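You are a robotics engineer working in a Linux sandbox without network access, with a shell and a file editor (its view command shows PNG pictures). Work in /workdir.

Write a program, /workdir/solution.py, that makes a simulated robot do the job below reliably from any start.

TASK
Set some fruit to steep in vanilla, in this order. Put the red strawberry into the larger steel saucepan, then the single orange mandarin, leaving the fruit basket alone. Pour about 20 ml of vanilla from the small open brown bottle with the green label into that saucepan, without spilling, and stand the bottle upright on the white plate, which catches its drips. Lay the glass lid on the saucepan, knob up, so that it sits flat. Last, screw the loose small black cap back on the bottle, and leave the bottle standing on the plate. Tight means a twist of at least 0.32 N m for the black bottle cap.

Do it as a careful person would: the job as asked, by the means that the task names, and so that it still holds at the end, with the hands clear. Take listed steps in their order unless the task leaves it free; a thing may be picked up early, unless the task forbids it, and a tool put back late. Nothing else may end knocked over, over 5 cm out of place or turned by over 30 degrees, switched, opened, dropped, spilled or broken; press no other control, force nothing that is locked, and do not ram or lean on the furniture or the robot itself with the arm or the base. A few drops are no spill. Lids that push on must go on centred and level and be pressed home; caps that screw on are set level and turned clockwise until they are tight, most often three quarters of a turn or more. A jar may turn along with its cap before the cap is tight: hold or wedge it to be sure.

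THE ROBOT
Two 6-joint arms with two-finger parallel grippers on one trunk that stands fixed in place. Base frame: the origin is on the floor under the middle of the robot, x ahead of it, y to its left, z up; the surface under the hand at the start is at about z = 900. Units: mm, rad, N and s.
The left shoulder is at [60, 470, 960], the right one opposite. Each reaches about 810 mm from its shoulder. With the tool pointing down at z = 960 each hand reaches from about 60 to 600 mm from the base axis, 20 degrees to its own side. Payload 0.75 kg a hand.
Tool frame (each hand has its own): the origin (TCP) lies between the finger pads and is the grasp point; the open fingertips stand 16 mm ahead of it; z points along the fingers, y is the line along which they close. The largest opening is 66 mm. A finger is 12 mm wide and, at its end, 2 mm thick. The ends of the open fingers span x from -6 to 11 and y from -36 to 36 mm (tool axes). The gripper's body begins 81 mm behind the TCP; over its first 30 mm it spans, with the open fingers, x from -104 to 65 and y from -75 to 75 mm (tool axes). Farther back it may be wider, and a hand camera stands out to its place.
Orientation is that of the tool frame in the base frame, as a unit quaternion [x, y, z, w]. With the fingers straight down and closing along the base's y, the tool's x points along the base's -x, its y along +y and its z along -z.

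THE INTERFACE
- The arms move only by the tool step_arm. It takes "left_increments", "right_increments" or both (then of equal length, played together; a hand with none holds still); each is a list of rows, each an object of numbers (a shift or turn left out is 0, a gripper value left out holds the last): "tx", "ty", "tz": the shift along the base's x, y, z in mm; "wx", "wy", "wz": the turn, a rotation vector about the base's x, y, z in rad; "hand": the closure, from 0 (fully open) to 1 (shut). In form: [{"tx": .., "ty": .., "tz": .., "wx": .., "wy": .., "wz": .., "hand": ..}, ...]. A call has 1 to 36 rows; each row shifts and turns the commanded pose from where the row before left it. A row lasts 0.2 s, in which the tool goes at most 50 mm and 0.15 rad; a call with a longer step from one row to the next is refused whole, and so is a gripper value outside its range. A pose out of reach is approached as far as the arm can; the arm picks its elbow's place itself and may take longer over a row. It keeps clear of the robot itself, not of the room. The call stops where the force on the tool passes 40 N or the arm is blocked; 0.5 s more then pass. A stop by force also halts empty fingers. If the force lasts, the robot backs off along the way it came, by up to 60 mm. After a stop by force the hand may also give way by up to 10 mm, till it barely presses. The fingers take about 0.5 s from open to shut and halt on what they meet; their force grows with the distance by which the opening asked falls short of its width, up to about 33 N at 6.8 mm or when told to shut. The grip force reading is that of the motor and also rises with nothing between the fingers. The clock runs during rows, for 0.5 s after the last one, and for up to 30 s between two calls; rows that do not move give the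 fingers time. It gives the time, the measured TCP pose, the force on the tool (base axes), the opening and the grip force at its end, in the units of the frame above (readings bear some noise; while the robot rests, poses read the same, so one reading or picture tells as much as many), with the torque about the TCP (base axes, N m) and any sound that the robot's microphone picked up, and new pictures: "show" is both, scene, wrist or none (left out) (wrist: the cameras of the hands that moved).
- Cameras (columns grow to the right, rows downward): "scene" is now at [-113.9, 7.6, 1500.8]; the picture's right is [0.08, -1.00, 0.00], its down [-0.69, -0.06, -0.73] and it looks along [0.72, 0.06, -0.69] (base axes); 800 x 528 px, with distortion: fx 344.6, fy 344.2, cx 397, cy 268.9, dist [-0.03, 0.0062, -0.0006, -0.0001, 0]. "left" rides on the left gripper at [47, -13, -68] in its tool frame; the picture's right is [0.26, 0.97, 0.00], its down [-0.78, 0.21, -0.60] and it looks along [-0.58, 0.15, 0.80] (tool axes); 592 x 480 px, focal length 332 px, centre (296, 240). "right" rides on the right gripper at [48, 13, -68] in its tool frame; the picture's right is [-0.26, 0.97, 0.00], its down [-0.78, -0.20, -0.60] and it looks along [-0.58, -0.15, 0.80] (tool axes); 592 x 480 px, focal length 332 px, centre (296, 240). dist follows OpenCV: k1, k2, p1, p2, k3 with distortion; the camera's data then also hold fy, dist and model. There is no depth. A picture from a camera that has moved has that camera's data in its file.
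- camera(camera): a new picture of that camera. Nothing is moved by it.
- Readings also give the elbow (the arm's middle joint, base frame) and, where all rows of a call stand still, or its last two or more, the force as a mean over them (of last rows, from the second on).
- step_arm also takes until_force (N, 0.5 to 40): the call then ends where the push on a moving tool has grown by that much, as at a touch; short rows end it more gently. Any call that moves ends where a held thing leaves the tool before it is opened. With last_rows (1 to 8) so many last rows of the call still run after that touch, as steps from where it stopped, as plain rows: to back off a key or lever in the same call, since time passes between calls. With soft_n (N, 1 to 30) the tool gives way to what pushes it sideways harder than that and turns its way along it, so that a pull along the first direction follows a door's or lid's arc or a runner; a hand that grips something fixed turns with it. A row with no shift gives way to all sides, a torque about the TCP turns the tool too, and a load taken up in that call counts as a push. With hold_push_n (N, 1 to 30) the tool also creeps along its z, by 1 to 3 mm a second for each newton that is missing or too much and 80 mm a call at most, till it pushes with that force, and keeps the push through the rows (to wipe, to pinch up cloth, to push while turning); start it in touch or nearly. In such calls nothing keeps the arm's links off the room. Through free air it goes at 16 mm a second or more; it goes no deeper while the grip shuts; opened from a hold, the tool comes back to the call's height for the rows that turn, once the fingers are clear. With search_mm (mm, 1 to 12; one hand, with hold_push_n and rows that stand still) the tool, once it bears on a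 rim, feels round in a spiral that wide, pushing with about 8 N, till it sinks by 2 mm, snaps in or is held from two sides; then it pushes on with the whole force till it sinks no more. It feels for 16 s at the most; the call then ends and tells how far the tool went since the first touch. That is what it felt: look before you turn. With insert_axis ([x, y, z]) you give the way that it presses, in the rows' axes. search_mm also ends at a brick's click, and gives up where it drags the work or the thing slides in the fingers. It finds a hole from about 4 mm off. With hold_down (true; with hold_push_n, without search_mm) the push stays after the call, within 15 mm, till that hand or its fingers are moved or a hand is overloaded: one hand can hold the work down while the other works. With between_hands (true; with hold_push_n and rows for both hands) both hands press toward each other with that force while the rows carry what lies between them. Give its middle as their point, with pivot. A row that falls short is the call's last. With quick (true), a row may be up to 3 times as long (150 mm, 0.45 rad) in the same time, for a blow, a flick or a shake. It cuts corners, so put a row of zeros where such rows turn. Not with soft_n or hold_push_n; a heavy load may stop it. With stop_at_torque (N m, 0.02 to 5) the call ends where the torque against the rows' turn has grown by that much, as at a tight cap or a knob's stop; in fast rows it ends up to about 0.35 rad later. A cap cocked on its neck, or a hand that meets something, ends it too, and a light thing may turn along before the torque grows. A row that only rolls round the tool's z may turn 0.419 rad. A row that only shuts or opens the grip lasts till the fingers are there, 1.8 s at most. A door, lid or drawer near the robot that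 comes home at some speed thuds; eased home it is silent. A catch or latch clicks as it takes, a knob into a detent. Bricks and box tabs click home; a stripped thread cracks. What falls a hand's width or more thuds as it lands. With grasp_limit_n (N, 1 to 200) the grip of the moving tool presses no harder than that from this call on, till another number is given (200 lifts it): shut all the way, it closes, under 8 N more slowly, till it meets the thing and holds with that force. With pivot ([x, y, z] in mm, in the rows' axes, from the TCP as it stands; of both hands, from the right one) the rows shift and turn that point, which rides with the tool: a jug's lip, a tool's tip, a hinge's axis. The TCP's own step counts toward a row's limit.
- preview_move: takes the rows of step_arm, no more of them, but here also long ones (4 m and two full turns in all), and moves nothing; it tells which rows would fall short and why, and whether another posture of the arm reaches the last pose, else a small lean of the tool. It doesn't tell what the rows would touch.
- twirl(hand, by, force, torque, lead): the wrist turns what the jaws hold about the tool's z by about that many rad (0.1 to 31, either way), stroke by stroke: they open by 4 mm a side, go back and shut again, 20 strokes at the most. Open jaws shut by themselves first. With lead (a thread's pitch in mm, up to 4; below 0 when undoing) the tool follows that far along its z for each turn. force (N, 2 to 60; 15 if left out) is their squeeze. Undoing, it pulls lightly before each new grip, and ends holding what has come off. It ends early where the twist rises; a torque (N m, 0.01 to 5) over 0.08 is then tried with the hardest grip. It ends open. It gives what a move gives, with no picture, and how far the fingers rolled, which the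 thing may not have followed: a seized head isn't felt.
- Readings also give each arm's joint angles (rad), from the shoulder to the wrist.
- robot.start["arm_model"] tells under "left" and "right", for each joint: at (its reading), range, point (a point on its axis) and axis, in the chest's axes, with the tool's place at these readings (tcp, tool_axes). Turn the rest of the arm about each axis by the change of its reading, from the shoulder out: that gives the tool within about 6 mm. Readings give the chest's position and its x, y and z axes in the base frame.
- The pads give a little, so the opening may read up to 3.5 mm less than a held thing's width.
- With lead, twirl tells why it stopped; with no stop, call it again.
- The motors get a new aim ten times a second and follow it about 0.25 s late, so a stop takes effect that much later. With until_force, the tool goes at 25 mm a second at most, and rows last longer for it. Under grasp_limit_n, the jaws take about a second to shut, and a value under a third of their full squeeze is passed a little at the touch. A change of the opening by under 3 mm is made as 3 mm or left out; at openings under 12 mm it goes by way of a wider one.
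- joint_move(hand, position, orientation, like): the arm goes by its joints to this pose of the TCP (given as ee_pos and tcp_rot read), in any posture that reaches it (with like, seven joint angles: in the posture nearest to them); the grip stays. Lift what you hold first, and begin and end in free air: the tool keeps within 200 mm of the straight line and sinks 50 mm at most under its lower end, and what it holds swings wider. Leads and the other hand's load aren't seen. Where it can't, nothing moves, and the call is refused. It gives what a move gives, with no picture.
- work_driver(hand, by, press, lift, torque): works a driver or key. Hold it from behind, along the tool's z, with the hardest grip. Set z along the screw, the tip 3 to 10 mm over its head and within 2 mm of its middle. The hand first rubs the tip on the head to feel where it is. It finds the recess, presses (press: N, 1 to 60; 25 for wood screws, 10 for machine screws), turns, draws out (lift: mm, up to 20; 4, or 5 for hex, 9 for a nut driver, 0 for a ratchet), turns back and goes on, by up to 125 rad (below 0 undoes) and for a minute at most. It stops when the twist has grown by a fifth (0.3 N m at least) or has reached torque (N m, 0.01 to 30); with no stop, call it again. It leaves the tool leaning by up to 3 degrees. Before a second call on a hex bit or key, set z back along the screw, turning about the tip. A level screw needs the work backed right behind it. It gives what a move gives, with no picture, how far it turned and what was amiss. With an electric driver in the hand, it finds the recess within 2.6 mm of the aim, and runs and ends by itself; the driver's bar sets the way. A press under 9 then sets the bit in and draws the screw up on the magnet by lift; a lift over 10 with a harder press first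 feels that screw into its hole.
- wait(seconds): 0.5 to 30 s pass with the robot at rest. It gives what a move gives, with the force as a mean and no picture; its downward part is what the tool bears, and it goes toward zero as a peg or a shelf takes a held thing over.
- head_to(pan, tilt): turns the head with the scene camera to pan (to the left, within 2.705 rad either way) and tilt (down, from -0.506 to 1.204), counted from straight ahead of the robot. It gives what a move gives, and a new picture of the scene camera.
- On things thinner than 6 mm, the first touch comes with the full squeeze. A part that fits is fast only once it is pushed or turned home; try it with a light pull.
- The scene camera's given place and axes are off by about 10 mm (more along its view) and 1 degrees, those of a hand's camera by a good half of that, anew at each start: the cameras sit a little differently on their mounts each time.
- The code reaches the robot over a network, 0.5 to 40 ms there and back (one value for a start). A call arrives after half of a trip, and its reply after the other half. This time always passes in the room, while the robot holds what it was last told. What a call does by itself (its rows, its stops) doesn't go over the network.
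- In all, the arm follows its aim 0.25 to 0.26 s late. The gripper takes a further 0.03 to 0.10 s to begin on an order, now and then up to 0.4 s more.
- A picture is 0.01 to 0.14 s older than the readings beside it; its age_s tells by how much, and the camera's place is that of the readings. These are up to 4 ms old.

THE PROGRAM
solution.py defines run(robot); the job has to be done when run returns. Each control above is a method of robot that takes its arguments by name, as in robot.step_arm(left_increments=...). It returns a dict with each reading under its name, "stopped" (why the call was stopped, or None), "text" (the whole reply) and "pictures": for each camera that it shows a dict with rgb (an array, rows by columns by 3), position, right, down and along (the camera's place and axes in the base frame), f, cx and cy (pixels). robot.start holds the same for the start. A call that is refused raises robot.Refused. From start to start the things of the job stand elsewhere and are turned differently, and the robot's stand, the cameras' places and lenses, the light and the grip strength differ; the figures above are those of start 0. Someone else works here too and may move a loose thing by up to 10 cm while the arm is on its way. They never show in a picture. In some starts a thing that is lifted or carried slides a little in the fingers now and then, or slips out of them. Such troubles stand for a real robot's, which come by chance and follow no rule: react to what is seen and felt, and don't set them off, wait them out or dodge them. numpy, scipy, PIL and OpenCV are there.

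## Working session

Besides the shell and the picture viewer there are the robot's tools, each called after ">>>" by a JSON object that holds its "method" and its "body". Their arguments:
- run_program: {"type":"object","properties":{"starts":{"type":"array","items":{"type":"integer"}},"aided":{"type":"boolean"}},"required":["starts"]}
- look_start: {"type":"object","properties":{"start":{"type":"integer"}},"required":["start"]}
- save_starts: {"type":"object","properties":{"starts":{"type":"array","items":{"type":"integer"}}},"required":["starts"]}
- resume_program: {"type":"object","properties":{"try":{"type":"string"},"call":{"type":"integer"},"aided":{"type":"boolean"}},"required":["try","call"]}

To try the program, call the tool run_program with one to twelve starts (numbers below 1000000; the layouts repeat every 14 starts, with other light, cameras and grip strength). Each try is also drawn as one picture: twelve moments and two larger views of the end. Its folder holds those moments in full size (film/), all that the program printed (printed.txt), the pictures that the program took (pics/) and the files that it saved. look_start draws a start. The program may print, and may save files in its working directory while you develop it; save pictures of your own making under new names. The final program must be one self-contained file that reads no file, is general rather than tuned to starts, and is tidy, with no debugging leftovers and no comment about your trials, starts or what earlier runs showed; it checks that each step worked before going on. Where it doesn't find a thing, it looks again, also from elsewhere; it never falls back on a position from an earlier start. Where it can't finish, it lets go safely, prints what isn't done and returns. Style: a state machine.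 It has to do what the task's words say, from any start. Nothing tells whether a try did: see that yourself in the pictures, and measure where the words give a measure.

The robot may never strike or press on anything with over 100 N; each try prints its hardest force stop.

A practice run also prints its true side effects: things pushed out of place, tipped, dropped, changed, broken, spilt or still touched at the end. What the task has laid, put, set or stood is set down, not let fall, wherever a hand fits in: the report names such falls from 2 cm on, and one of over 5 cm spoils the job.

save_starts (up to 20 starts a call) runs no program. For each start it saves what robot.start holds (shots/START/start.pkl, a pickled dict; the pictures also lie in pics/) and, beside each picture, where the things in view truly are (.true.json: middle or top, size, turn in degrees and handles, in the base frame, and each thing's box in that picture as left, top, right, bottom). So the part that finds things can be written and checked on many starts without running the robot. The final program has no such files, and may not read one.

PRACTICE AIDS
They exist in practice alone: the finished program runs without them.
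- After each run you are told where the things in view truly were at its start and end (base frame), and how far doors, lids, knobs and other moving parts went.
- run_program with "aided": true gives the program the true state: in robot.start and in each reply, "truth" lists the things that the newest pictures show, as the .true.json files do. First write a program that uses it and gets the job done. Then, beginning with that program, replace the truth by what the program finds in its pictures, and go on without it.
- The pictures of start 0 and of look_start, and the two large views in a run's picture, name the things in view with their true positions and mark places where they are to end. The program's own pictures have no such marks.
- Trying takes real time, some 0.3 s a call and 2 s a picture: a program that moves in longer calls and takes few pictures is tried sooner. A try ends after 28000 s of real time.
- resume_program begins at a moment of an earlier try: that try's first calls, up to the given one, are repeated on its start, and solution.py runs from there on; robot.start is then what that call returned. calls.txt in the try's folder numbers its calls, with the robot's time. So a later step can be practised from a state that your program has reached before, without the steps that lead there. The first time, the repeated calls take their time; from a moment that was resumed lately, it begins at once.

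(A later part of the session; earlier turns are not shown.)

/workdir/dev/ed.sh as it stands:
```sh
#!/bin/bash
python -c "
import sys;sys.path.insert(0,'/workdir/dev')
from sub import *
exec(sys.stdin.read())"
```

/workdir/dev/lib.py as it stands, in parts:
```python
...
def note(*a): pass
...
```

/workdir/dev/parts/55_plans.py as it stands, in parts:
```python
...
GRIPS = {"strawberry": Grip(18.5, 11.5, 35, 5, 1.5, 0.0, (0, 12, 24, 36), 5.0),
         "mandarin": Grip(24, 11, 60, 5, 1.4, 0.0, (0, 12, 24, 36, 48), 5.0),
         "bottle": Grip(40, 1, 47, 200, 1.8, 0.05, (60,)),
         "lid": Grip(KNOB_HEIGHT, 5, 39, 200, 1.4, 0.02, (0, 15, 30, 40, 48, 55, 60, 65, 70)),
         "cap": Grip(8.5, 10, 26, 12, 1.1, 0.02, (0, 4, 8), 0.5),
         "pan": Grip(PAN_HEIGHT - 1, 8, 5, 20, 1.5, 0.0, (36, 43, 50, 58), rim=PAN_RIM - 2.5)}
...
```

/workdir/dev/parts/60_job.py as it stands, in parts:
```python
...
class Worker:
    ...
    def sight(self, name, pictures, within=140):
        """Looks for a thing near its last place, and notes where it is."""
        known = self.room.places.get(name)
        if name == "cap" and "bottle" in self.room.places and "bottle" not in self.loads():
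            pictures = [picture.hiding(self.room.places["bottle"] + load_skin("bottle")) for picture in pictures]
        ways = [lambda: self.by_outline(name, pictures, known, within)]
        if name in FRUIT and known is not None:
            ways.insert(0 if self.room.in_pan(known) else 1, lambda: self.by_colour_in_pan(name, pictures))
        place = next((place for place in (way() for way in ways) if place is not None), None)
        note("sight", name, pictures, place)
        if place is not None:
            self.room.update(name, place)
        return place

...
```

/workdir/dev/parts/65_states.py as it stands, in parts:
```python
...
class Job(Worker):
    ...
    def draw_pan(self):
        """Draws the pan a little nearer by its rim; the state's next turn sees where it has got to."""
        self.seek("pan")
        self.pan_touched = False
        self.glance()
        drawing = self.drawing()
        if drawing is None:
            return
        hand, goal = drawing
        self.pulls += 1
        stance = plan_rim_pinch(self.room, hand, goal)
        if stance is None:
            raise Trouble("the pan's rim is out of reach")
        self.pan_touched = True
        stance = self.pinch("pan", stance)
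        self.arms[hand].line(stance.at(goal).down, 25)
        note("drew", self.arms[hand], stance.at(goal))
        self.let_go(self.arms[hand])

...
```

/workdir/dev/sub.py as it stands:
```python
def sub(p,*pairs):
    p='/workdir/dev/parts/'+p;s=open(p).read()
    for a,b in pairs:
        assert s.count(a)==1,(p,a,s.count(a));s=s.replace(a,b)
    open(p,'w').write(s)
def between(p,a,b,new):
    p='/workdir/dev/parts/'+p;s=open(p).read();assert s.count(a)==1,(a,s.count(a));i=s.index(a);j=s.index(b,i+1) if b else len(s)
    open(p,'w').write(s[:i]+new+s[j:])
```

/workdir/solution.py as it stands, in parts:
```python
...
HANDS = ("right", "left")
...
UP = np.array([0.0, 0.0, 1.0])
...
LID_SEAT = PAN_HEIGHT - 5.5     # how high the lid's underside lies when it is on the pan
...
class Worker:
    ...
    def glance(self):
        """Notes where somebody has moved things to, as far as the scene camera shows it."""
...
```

```bash
cd /workdir/dev; cat parts/55_plans.py
```

```text
# ----------------------------------------------------------------------------------------------
# Plans: how to stand at a thing, how to reach into the pan, how to pour, where to look from
# ----------------------------------------------------------------------------------------------

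class Grip:
    """How a thing is held: pinched at this height over its underside, this far ahead of the TCP.

    The fingers then stand at this width, and the thing may turn in them by about swivel. One with
    a rim of some radius is pinched there, by a hand that is rolled a quarter turn.
    """

    def __init__(self, height, depth, width, force, precision, swivel, tilts, aside=3.0, rim=0.0):
        self.height, self.pinch, self.width, self.force = height, np.array([aside, 0, depth]), width, force
        self.precision, self.swivel, self.tilts, self.rim = precision, swivel, np.radians(tilts), rim

    def fits(self, opening):
        return abs(opening - self.width) < max(0.27 * self.width, 4) and opening < MAX_OPENING - 1

    def hold(self, tilt):
        """The thing's pose in the tool frame."""
        axes = tool_axes(0, tilt, np.pi / 2 if self.rim else 0)
        return Pose([-self.rim, 0, self.height] - axes @ self.pinch, axes).inverse()


GRIPS = {"strawberry": Grip(18.5, 11.5, 35, 5, 1.5, 0.0, (0, 12, 24, 36), 5.0),
         "mandarin": Grip(24, 11, 60, 5, 1.4, 0.0, (0, 12, 24, 36, 48), 5.0),
         "bottle": Grip(40, 1, 47, 200, 1.8, 0.05, (60,)),
         "lid": Grip(KNOB_HEIGHT, 5, 39, 200, 1.4, 0.02, (0, 15, 30, 40, 48, 55, 60, 65, 70)),
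         "cap": Grip(8.5, 10, 26, 12, 1.1, 0.02, (0, 4, 8), 0.5),
         "pan": Grip(PAN_HEIGHT - 1, 8, 5, 20, 1.5, 0.0, (36, 43, 50, 58), rim=PAN_RIM - 2.5)}
STEADYING = Grip(61, 7, 47, 200, 1.8, 0.05, (75,)).hold(np.radians(75))
TWISTING = Grip(8.5, 4, 26, 12, 1.1, 0.02, (0,), 2.5).hold(0)
STANDOFF, LIFT = 55.0, 22.0
PAN_IN_REACH = 655.0    # up to this far from a shoulder, the hand gets down to the pan's floor
PAN_LEEWAY = 44.0       # how far from its own place the pan may be left


def leaned_out(hand, pose, most=0.3):
    """The pose, with the hand leaning outward as far as the arm needs to reach it."""
    axis = np.cross(heading(bearing(hand, pose.p)), UP)
    for lean in np.arange(0, most + 0.01, 0.03):
        leaned = pose.turned(lean * axis, pose.p)
        if span(hand, leaned) < FULL_SPAN:
            break
    return leaned


class Stance:
    """A tool pose at a thing, with the pose drawn back from it and the one lifted over it."""

    def __init__(self, hand, place, yaw, held):
        self.hand, self.place, self.yaw, self.held, self.cost = hand, place, yaw, held, 0.0
        self.down = Pose(place, rot_z(yaw)) @ held.inverse()

    @property
    def back(self):
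        return leaned_out(self.hand, self.down.shifted(-STANDOFF * self.down.R[:, 2]))

    @property
    def up(self):
        return leaned_out(self.hand, self.down.shifted(LIFT * UP))

    def at(self, place, held=None):
        return Stance(self.hand, place, self.yaw, held or self.held)


def forearm_roll(hand, pose):
    return inverse(hand, pose, slack=1.0)[3]


def plan_stance(room, hand, name, place, held, like=0.0, onward=()):
    """The best heading from which to take or put a thing held in this way, or None.

    The forearm's roll stays near like, so that the thing keeps level on its way. The hand must
    also be able to shift the thing to the places onward.
    """
    hand_points, options, best = hand_skin(hand, MAX_OPENING), [], None
    for turn in np.linspace(-3, 3, 41):
        stance = Stance(hand, place, bearing(hand, place) + turn, held)
        strains = [strain(hand, stance.at(spot).down) for spot in (place, *onward)]
        if None not in strains:
            stance.cost = sum(strains) + 0.1 * abs(turn) + 0.4 * abs(forearm_roll(hand, stance.down) - like)
            options.append(stance)
    for stance in sorted(options, key=lambda option: option.cost):
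        if best is not None and stance.cost > best.cost:
            break
        back, points = stance.back, stance.down.place(hand_points)
        strains = strain(hand, back), strain(hand, stance.up)
        swept = np.vstack([points, back.place(hand_points), forearm_skin(hand, inverse(hand, stance.down))]
                          + [points + spot - place for spot in onward])
        space = min(room.above_ground(points[hand_points[:, 2] < -60]) + 3, room.clearance(swept, [name]))
        if None not in strains and space > 6 and room.above_ground(points) > 1:
            stance.cost += 0.3 * max(strains) + 0.08 * max(20 - space, 0)
            best = stance if best is None or stance.cost < best.cost else best
    return best


def plan_grasp(room, hand, name, like=0.0):
    """The best stance from which to take a thing where it stands, or None."""
    best = None
    for tilt in GRIPS[name].tilts:
        if best is not None and best.cost < 1.5 * tilt:
            break
        stance = plan_stance(room, hand, name, room.places[name], GRIPS[name].hold(tilt), like)
        if stance is not None:
            stance.cost += 1.5 * tilt
            best = stance if best is None or stance.cost < best.cost else best
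    return best


def plan_drawing(room, home, least_gain):
    """The hand that draws the pan nearer and the place, near its home, to draw it to; or None."""
    pan, best = room.places["pan"], None
    others = Room()
    others.places = {name: place for name, place in room.places.items() if not room.in_pan(place)}
    gain = min(flat_distance(pan, SHOULDER[hand]) for hand in HANDS) - least_gain

    def is_free(spot):
        return (flat_distance(spot, room.places["plate"]) > PAN_RIM + PLATE_RIM
                and others.clearance(spot[None] + UP) > PAN_RIM + 13)
    for hand in HANDS:
        for offset in np.mgrid[-44:45:4, -44:45:4, 0:1].reshape(3, -1).T:
            spot = home + offset
            cost = max(flat_distance(spot, SHOULDER[hand]), PAN_IN_REACH) + 0.05 * flat_distance(spot, pan)
            if (np.linalg.norm(offset) <= PAN_LEEWAY and cost < gain
                    and all(map(is_free, np.linspace(spot, pan, 4, endpoint=False)))):
                gain, best = cost, (hand, spot)
    return best


def plan_rim_pinch(room, hand, goal):
    """The steepest stance at the pan's rim that leaves the arm bent, or None."""
    stances = [plan_stance(room, hand, "pan", room.places["pan"], GRIPS["pan"].hold(tilt), onward=[goal])
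               for tilt in GRIPS["pan"].tilts]
    return min(filter(None, stances), key=lambda stance: max(span(hand, stance.down), EASY_SPAN), default=None)


class Descent:
    """The tool poses that take a fruit down into the pan, and how far it still has to fall."""

    def __init__(self, poses, fall):
        self.poses, self.fall = poses, fall


def plan_descent(room, hand, name, centre, margin=3.5):
    """The lowest place in the pan to which the hand gets a fruit whose centre it holds like this."""
    pan, radius = room.places["pan"], KINDS[name].columns[0][0]
    yaw, rim = bearing(hand, pan), pan[2] + PAN_HEIGHT
    hand_points = hand_skin(hand, min(GRIPS[name].width + 12, MAX_OPENING))
    hand_points = hand_points[hand_points[:, 2] > -130]
    spots = np.mgrid[-54:55:6, -42:43:14, 0:1].reshape(3, -1).T @ rot_z(yaw).T + at_height(pan, 0)
    spots = spots[flat_distance(spots, pan) < PAN_INSIDE - radius - 6]
    resting = pan[2] + PAN_FLOOR + GRIPS[name].height
    # The first fruit goes to one side; the second one keeps off it.
    crowding, landing = -0.2 * np.abs((spots - pan) @ heading(yaw + np.pi / 2)), resting + 3
    for other in FRUIT:
        if other != name and room.in_pan(room.places[other]):
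            apart = flat_distance(spots, room.places[other]) / (radius + KINDS[other].columns[0][0] - 3)
            crowding, landing = 0.0, landing + 36 * np.sqrt(np.maximum(1 - apart**2, 0))
    tilts, lowest, options = np.radians(np.arange(0, 68, 1.5)), [], []
    for tilt in tilts:
        offsets = (hand_points - centre) @ tool_axes(yaw, tilt).T
        gap = PAN_INSIDE - flat_distance(spots[:, None] + offsets, pan)
        needed = rim + np.sqrt(np.clip(margin**2 - np.maximum(gap, 0) ** 2, 0, None)) - offsets[:, 2]
        lowest.append(np.maximum(np.where(gap < margin, needed, 0).max(1), landing))
        options += [(cost + tilt, len(lowest) - 1, index) for index, cost in enumerate(lowest[-1] + crowding)]

    def tool(level, index, z):
        axes = tool_axes(yaw, tilts[level])
        return Pose(at_height(spots[index], z) - axes @ centre, axes)

    def way_out(level, index):
        """On its way up the hand leans and draws back as soon as it can, which eases the arm."""
        z = lowest[level][index]
        poses = [tool(level, index, z)]
        for height in np.linspace(z, max(rim + radius + 22, z + 20), 8)[1:]:
            near = [(k, j) for k in range(level, min(level + 4, len(tilts)))
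                    for j in np.flatnonzero(flat_distance(spots, spots[index]) < 7) if height > lowest[k][j] + 2]
            level, index = min(near, key=lambda choice: max(span(hand, tool(*choice, height)), EASY_SPAN)
                               + 0.1 * choice[0] + 0.01 * flat_distance(spots[choice[1]], pan))
            poses.append(tool(level, index, height))
        return poses

    for _, level, index in sorted(options):
        if span(hand, tool(level, index, lowest[level][index])) < FULL_SPAN - 2:
            poses = way_out(level, index)
            if all(span(hand, pose) < FULL_SPAN and strain(hand, pose) is not None for pose in poses):
                return Descent(poses[::-1], lowest[level][index] - resting)
    return None


def bottle_tilt(tool, held):
    return angle_between(tool.R @ held.R[:, 2], UP)


def rolled(pose, angle):
    return Pose(pose.p, pose.R @ rot_z(angle))


class Pouring:
    """The tool pose over the pan with the bottle still upright, the way and the angle by which the
    wrist rolls, and the points of the pan's floor round where the vanilla lands."""

    def __init__(self, upright, way, last, splash, cost):
        self.upright, self.way, self.last, self.splash, self.cost = upright, way, last, splash, cost

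    def pose(self, roll, rise=0.0):
        return rolled(self.upright, self.way * roll).shifted(rise * UP)

    def poses(self):
        return [self.pose(roll) for roll in np.linspace(0, self.last, 6)]


def plan_pouring(room, hand, held, side):
    """Where the hand stands, turned to this side, so that a roll of the wrist alone pours, beside
    the fruit and in the other hand's view."""
    pan, best = room.places["pan"], None
    points = np.vstack([hand_skin(hand, GRIPS["bottle"].width), held.place(load_skin("bottle"))])
    mouth, yaw = held.place([0, 0, BOTTLE_HEIGHT]), bearing(hand, pan)
    fruit = [room.places[name] for name in FRUIT if room.in_pan(room.places[name])]
    eye = (overhead(OTHER[hand], pan, 100) @ NOMINAL_MOUNT[OTHER[hand]]).p
    patch = PAN_FLOOR * UP + np.vstack([radius * radials(FULL_CIRCLE[::10]) for radius in (12, 28)])
    rolls = np.linspace(0, 2.4, 13)
    for tilt in np.radians([62, 70, 78]):
        for way in (-1, 1):
            tips = [bottle_tilt(Pose(R=tool_axes(0, tilt, way * roll)), held) for roll in rolls]
            pouring, last = np.interp(np.radians([86, 101]), tips, rolls)
            offsets = np.vstack([points @ tool_axes(0, tilt, way * roll).T for roll in np.linspace(0, last, 6)])
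            for turn in side * np.array([0.28, 0.38, 0.5, 0.7, 0.9]):
                axes = tool_axes(yaw + turn, tilt, way * pouring)
                ahead = unit(at_height(axes @ held.R[:, 2], 0))
                for short, aside in ((0, 0), (20, 0), (20, 20), (20, -20), (0, 25), (0, -25), (38, 0), (-20, 0)):
                    lip = pan - short * heading(yaw) + aside * heading(yaw + np.pi / 2)
                    landing = lip + 15 * ahead
                    tcp = at_height(lip - axes @ mouth, 0)
                    cost = (0.02 * max(flat_distance(lip, pan), flat_distance(landing, pan))
                            + sum(0.015 * max(50 - flat_distance(landing, place), 0) for place in fruit))
                    if best is not None and cost > best.cost:
                        continue
                    swept = tcp + offsets @ rot_z(yaw + turn).T
                    over = flat_distance(swept, pan) < PAN_RIM + 15
                    tcp[2] = pan[2] + PAN_HEIGHT + 14 - swept[over, 2].min()
                    upright = Pose(tcp, tool_axes(yaw + turn, tilt))
                    strains = strain(hand, upright), strain(hand, rolled(upright, way * last))
                    if None in strains or abs(inverse(hand, upright)[5] + way * last) > 2.9:
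                        continue
                    splash = landing + patch
                    shown = over_pan_wall(pan, eye, splash) & unblocked(eye, splash, tcp + points @ axes.T)
                    cost += (max(strains) + 0.01 * (tcp[2] + (axes @ mouth)[2] - pan[2] - PAN_HEIGHT)
                             + 3 * (1 - shown.mean()))
                    if best is None or cost < best.cost:
                        best = Pouring(upright, way, last, splash, cost)
    return best


def vantage(hand, target, side=0.0):
    """A pose from which the hand's camera sees a place and a good way round it."""
    yaw, distance = bearing(hand, target) + side, flat_distance(target, SHOULDER[hand])
    return leaned_out(hand, polar_pose(hand, yaw, np.clip(distance - 90, 220, 600), 1085, 0), 0.9)


def overhead(hand, target, short=45.0, side=0.0):
    """A pose with the hand rolled over, from which its camera looks steeply down on a place."""
    radius = min(flat_distance(target, SHOULDER[hand]) - short, 690)
    pose = polar_pose(hand, bearing(hand, target) + side, radius, 1165, 0.8, 2.9 * INWARD[hand])
    return leaned_out(hand, pose, 0.6)


def unblocked(eye, points, blockers):
    return cKDTree(unit(blockers - eye)).query(unit(points - eye), distance_upper_bound=0.1)[0] > 0.07


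def over_pan_wall(pan, eye, points):
    """Which points lie in the pan and are seen through its opening."""
    share = (pan[2] + PAN_HEIGHT - points[..., 2:]) / np.maximum(eye[2] - points[..., 2:], 1)
    return np.maximum(flat_distance(points, pan), flat_distance(points + share * (eye - points), pan)) < PAN_INSIDE - 3


def plan_watch(hand, pan, points, swept, blockers):
    """The pose from which the idle hand sees most of the points, clear of what the other one sweeps."""
    swept, own, best = cKDTree(swept), hand_skin(hand, MAX_OPENING), (0.0, None)
    for short in (70, 100, 130, 170, 220):
        for side in (0, -0.1, 0.1, -0.2, 0.2):
            pose = overhead(hand, pan, short, side)
            if strain(hand, pose) is None or swept.query(pose.place(own), distance_upper_bound=60)[0].min() < 55:
                continue
            camera = pose @ NOMINAL_MOUNT[hand]
            seen = camera.local(points)
            shown = (np.all(np.abs(seen[:, :2]) < seen[:, 2:] * [0.85, 0.68], 1)
                     & ((points[:, 2] > pan[2] + PAN_HEIGHT) | over_pan_wall(pan, camera.p, points))
                     & unblocked(camera.p, points, np.vstack([blockers, pose.place(own[:2 * len(FINGER_SKIN)])])))
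            merit = shown.mean() * np.cos(angle_between(camera.p - pan, UP))
            best = max(best, (merit, pose), key=lambda option: option[0])
    if best[1] is None:
        raise Trouble("there is no place from which to watch the pan")
    return best[1]


def with_thing(room, name, place):
    """The room as it would be with the thing at this place (None: gone)."""
    other = Room()
    other.places = {key: value for key, value in {**room.places, name: place}.items() if value is not None}
    return other


def plan_standing(room, hand, held, like):
    """The stance that stands the bottle on the plate where it leaves room to take the cap."""
    plate, options = room.places["plate"], []
    spots = [spot for spot in room.free_spots("bottle") if room.on_plate(spot)]
    for spot in sorted(spots, key=lambda spot: flat_distance(spot, plate) / 4
                       - min(flat_distance(spot, room.places["cap"]), 100))[:6]:
        stance = plan_stance(room, hand, "bottle", spot, held, like)
        if stance is not None:
            grasps = [plan_grasp(with_thing(room, "bottle", spot), capper, "cap") for capper in HANDS]
            stance.cost += min([grasp.cost for grasp in grasps if grasp] + [4])
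            options.append(stance)
    return min(options, key=lambda option: option.cost, default=None)


def capping_place(room, capper, tools=(Pose([0, 0, BOTTLE_HEIGHT + 29], tool_axes(0, 0)),)):
    """The bottle's pose on the plate, as near its middle and as upright as lets the capping arm
    reach these tool poses over it; and its lean, which is infinite where none will do."""
    plate = room.places["plate"] + PLATE_FLOOR * UP
    yaw = bearing(capper, plate)
    for offset, lean in [(offset, 0) for offset in (0, 13, 26, 38)] + [(38, lean) for lean in np.arange(0.03, 0.3, 0.03)]:
        spot = plate - offset * heading(yaw)
        bottle = Pose(spot).turned(lean * np.cross(UP, -heading(yaw)), spot - BOTTLE_RADIUS * heading(yaw))
        if all(span(capper, bottle @ tool) < FULL_SPAN - 2 for tool in tools):
            return bottle, lean
    return bottle, np.inf
```

```bash
cd /workdir/dev; ./ed.sh <<'E'
sub('30_map.py',("= 200, 24, 3500","= 260, 20, 3400"))
sub('60_job.py',('''        note("sight", name, pictures, place)
''','''        note("sight", name, pictures, place)
        for picture in pictures:
            picture.tones.clear()
'''))
E
sed -i 's/^for n in KINDS: find(n,ps)$/for n in KINDS: find(n,ps);[p.tones.clear() for p in ps]/' t68.py; python t68.py; python final.py /tmp/final.py; sed -n '1536,1560p;2205,2230p' /tmp/final.py | awk 'length>120'; awk 'length>120' parts/*
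```

```text
import 93 93 0.7
loaded 121 121 0.7
[3400, 3400, 3400, 3400, 3400, 3400, 3400, 3400, 3002, 3400, 3400, 3400]
find 158 150 6.1
map 175 158 29.3
40377
[[ 0.04 -0.01  0.04  0.    0.01  0.  ]
 [-0.03 -0.16 -0.08  0.02 -0.01  0.01]
 [ 0.04  0.    0.11 -0.    0.02  0.01]
 [-0.05  0.04 -0.07 -0.01 -0.01  0.  ]]
scale 217 218 30.6
cap 223 161 34.4
unused: []
undefined: []
2539 lines; too long: [1546, 2217]
    for offset, lean in [(offset, 0) for offset in (0, 13, 26, 38)] + [(38, lean) for lean in np.arange(0.03, 0.3, 0.03)]:
                laying = plan_stance(with_thing(room, "pan", None), hand, "lid", room.places["pan"] + LID_SEAT * UP, held)
    for offset, lean in [(offset, 0) for offset in (0, 13, 26, 38)] + [(38, lean) for lean in np.arange(0.03, 0.3, 0.03)]:
                laying = plan_stance(with_thing(room, "pan", None), hand, "lid", room.places["pan"] + LID_SEAT * UP, held)
```

```bash
cd /workdir/dev; cat > parts/00_head.py <<'E'
"""Sets a strawberry and a mandarin to steep in vanilla, covers the saucepan and caps the bottle.

The arms' readings are some millimetres and degrees off, so the hand cameras first map the speckles
of the counter and from then on tell where each hand truly is. Things are found by laying their
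outlines on the pictures. The job itself is the state machine Job, at the end of the file.
"""
E
./ed.sh <<'E'
sub('55_plans.py',("    for offset, lean in [(offset, 0) for offset in (0, 13, 26, 38)] + [(38, lean) for lean in np.arange(0.03, 0.3, 0.03)]:\n","    for offset, lean in [(0, 0), (13, 0), (26, 0)] + [(38, lean) for lean in np.arange(0, 0.3, 0.03)]:\n"))
sub('65_states.py',('''        self.glance()
        for hand in HANDS:
            for tilt in GRIPS["lid"].tilts:
''','''        self.glance()
        seat = room.places["pan"] + LID_SEAT * UP
        for hand in HANDS:
            for tilt in GRIPS["lid"].tilts:
'''),('hand, "lid", room.places["pan"] + LID_SEAT * UP, held)','hand, "lid", seat, held)'))
E
sed -i 's|^src=.*|src="".join(open(f).read().strip("\\n")+("\\n\\n" if "00_" in f else "\\n\\n\\n") for f in sorted(glob.glob("/workdir/dev/parts/[0-6]*.py"))).rstrip("\\n")+"\\n"|' final.py; python final.py; head -20 ../solution.py; grep -n "note\|dev" ../solution.py | head
```

```text
"""Sets a strawberry and a mandarin to steep in vanilla, covers the saucepan and caps the bottle.

The arms' readings are some millimetres and degrees off, so the hand cameras first map the speckles
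of the counter and from then on tell where each hand truly is. Things are found by laying their
outlines on the pictures. The job itself is the state machine Job, at the end of the file.
"""

import copy

import cv2
import numpy as np
from scipy.ndimage import map_coordinates
from scipy.optimize import least_squares
from scipy.spatial import cKDTree
from scipy.spatial.transform import Rotation

# ----------------------------------------------------------------------------------------------
# Geometry and kinematics (mm, rad)
# ----------------------------------------------------------------------------------------------

478:        picture.matches = len(i)  # dev
818:        note("fit", name, guess, pose, support, visible)
1216:        note("settled", self, goal, _)
1635:        """Looks for a thing near its last place, and notes where it is."""
1643:        note("sight", name, pictures, place)
1693:        note("head", len(points), step * [1, 1, 1, 57, 57, 57], misfit(step)[:-6] / 2)
1694:        note("keep", "head", picture)
1707:                note("glance", name, place, seen, support)
1708:        note("keep", "glance", picture)
1749:        note("align", arm, name, picture, place, pose, support, visible)
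Traceback (most recent call last):
  File "/workdir/dev/final.py", line 11, in <module>
    loads={n.id for n in ast.walk(tree) if isinstance(n,ast.Name) and isinstance(n.ctx,ast.Load)}|{n.attr for n in ast.walk(tree) if isinstance(n,ast.Attribute) and isinstance(n.ctx,ast.Load)}|{n.value for n in ast.walk(tree) if isinstance(n,ast.Constant) and isinstance(n.value,str)}
                                  ^^^^
NameError: name 'tree' is not defined. Did you mean: 'True'?
```

```bash
cd /workdir/dev; python - <<'E'
L=open('final.py').read().split('\n')
i=[k for k,l in enumerate(L) if l.startswith('src=')][1]
L[i]="src='\\n'.join(lines);tree=ast.parse(src)"
open('final.py','w').write('\n'.join(L))
E
python final.py; grep -n "note(\|# dev" ../solution.py | head; cp ../solution.py /workdir/dev/final_v1.py
```

```text
unused: []
undefined: []
2547 lines; too long: []
```

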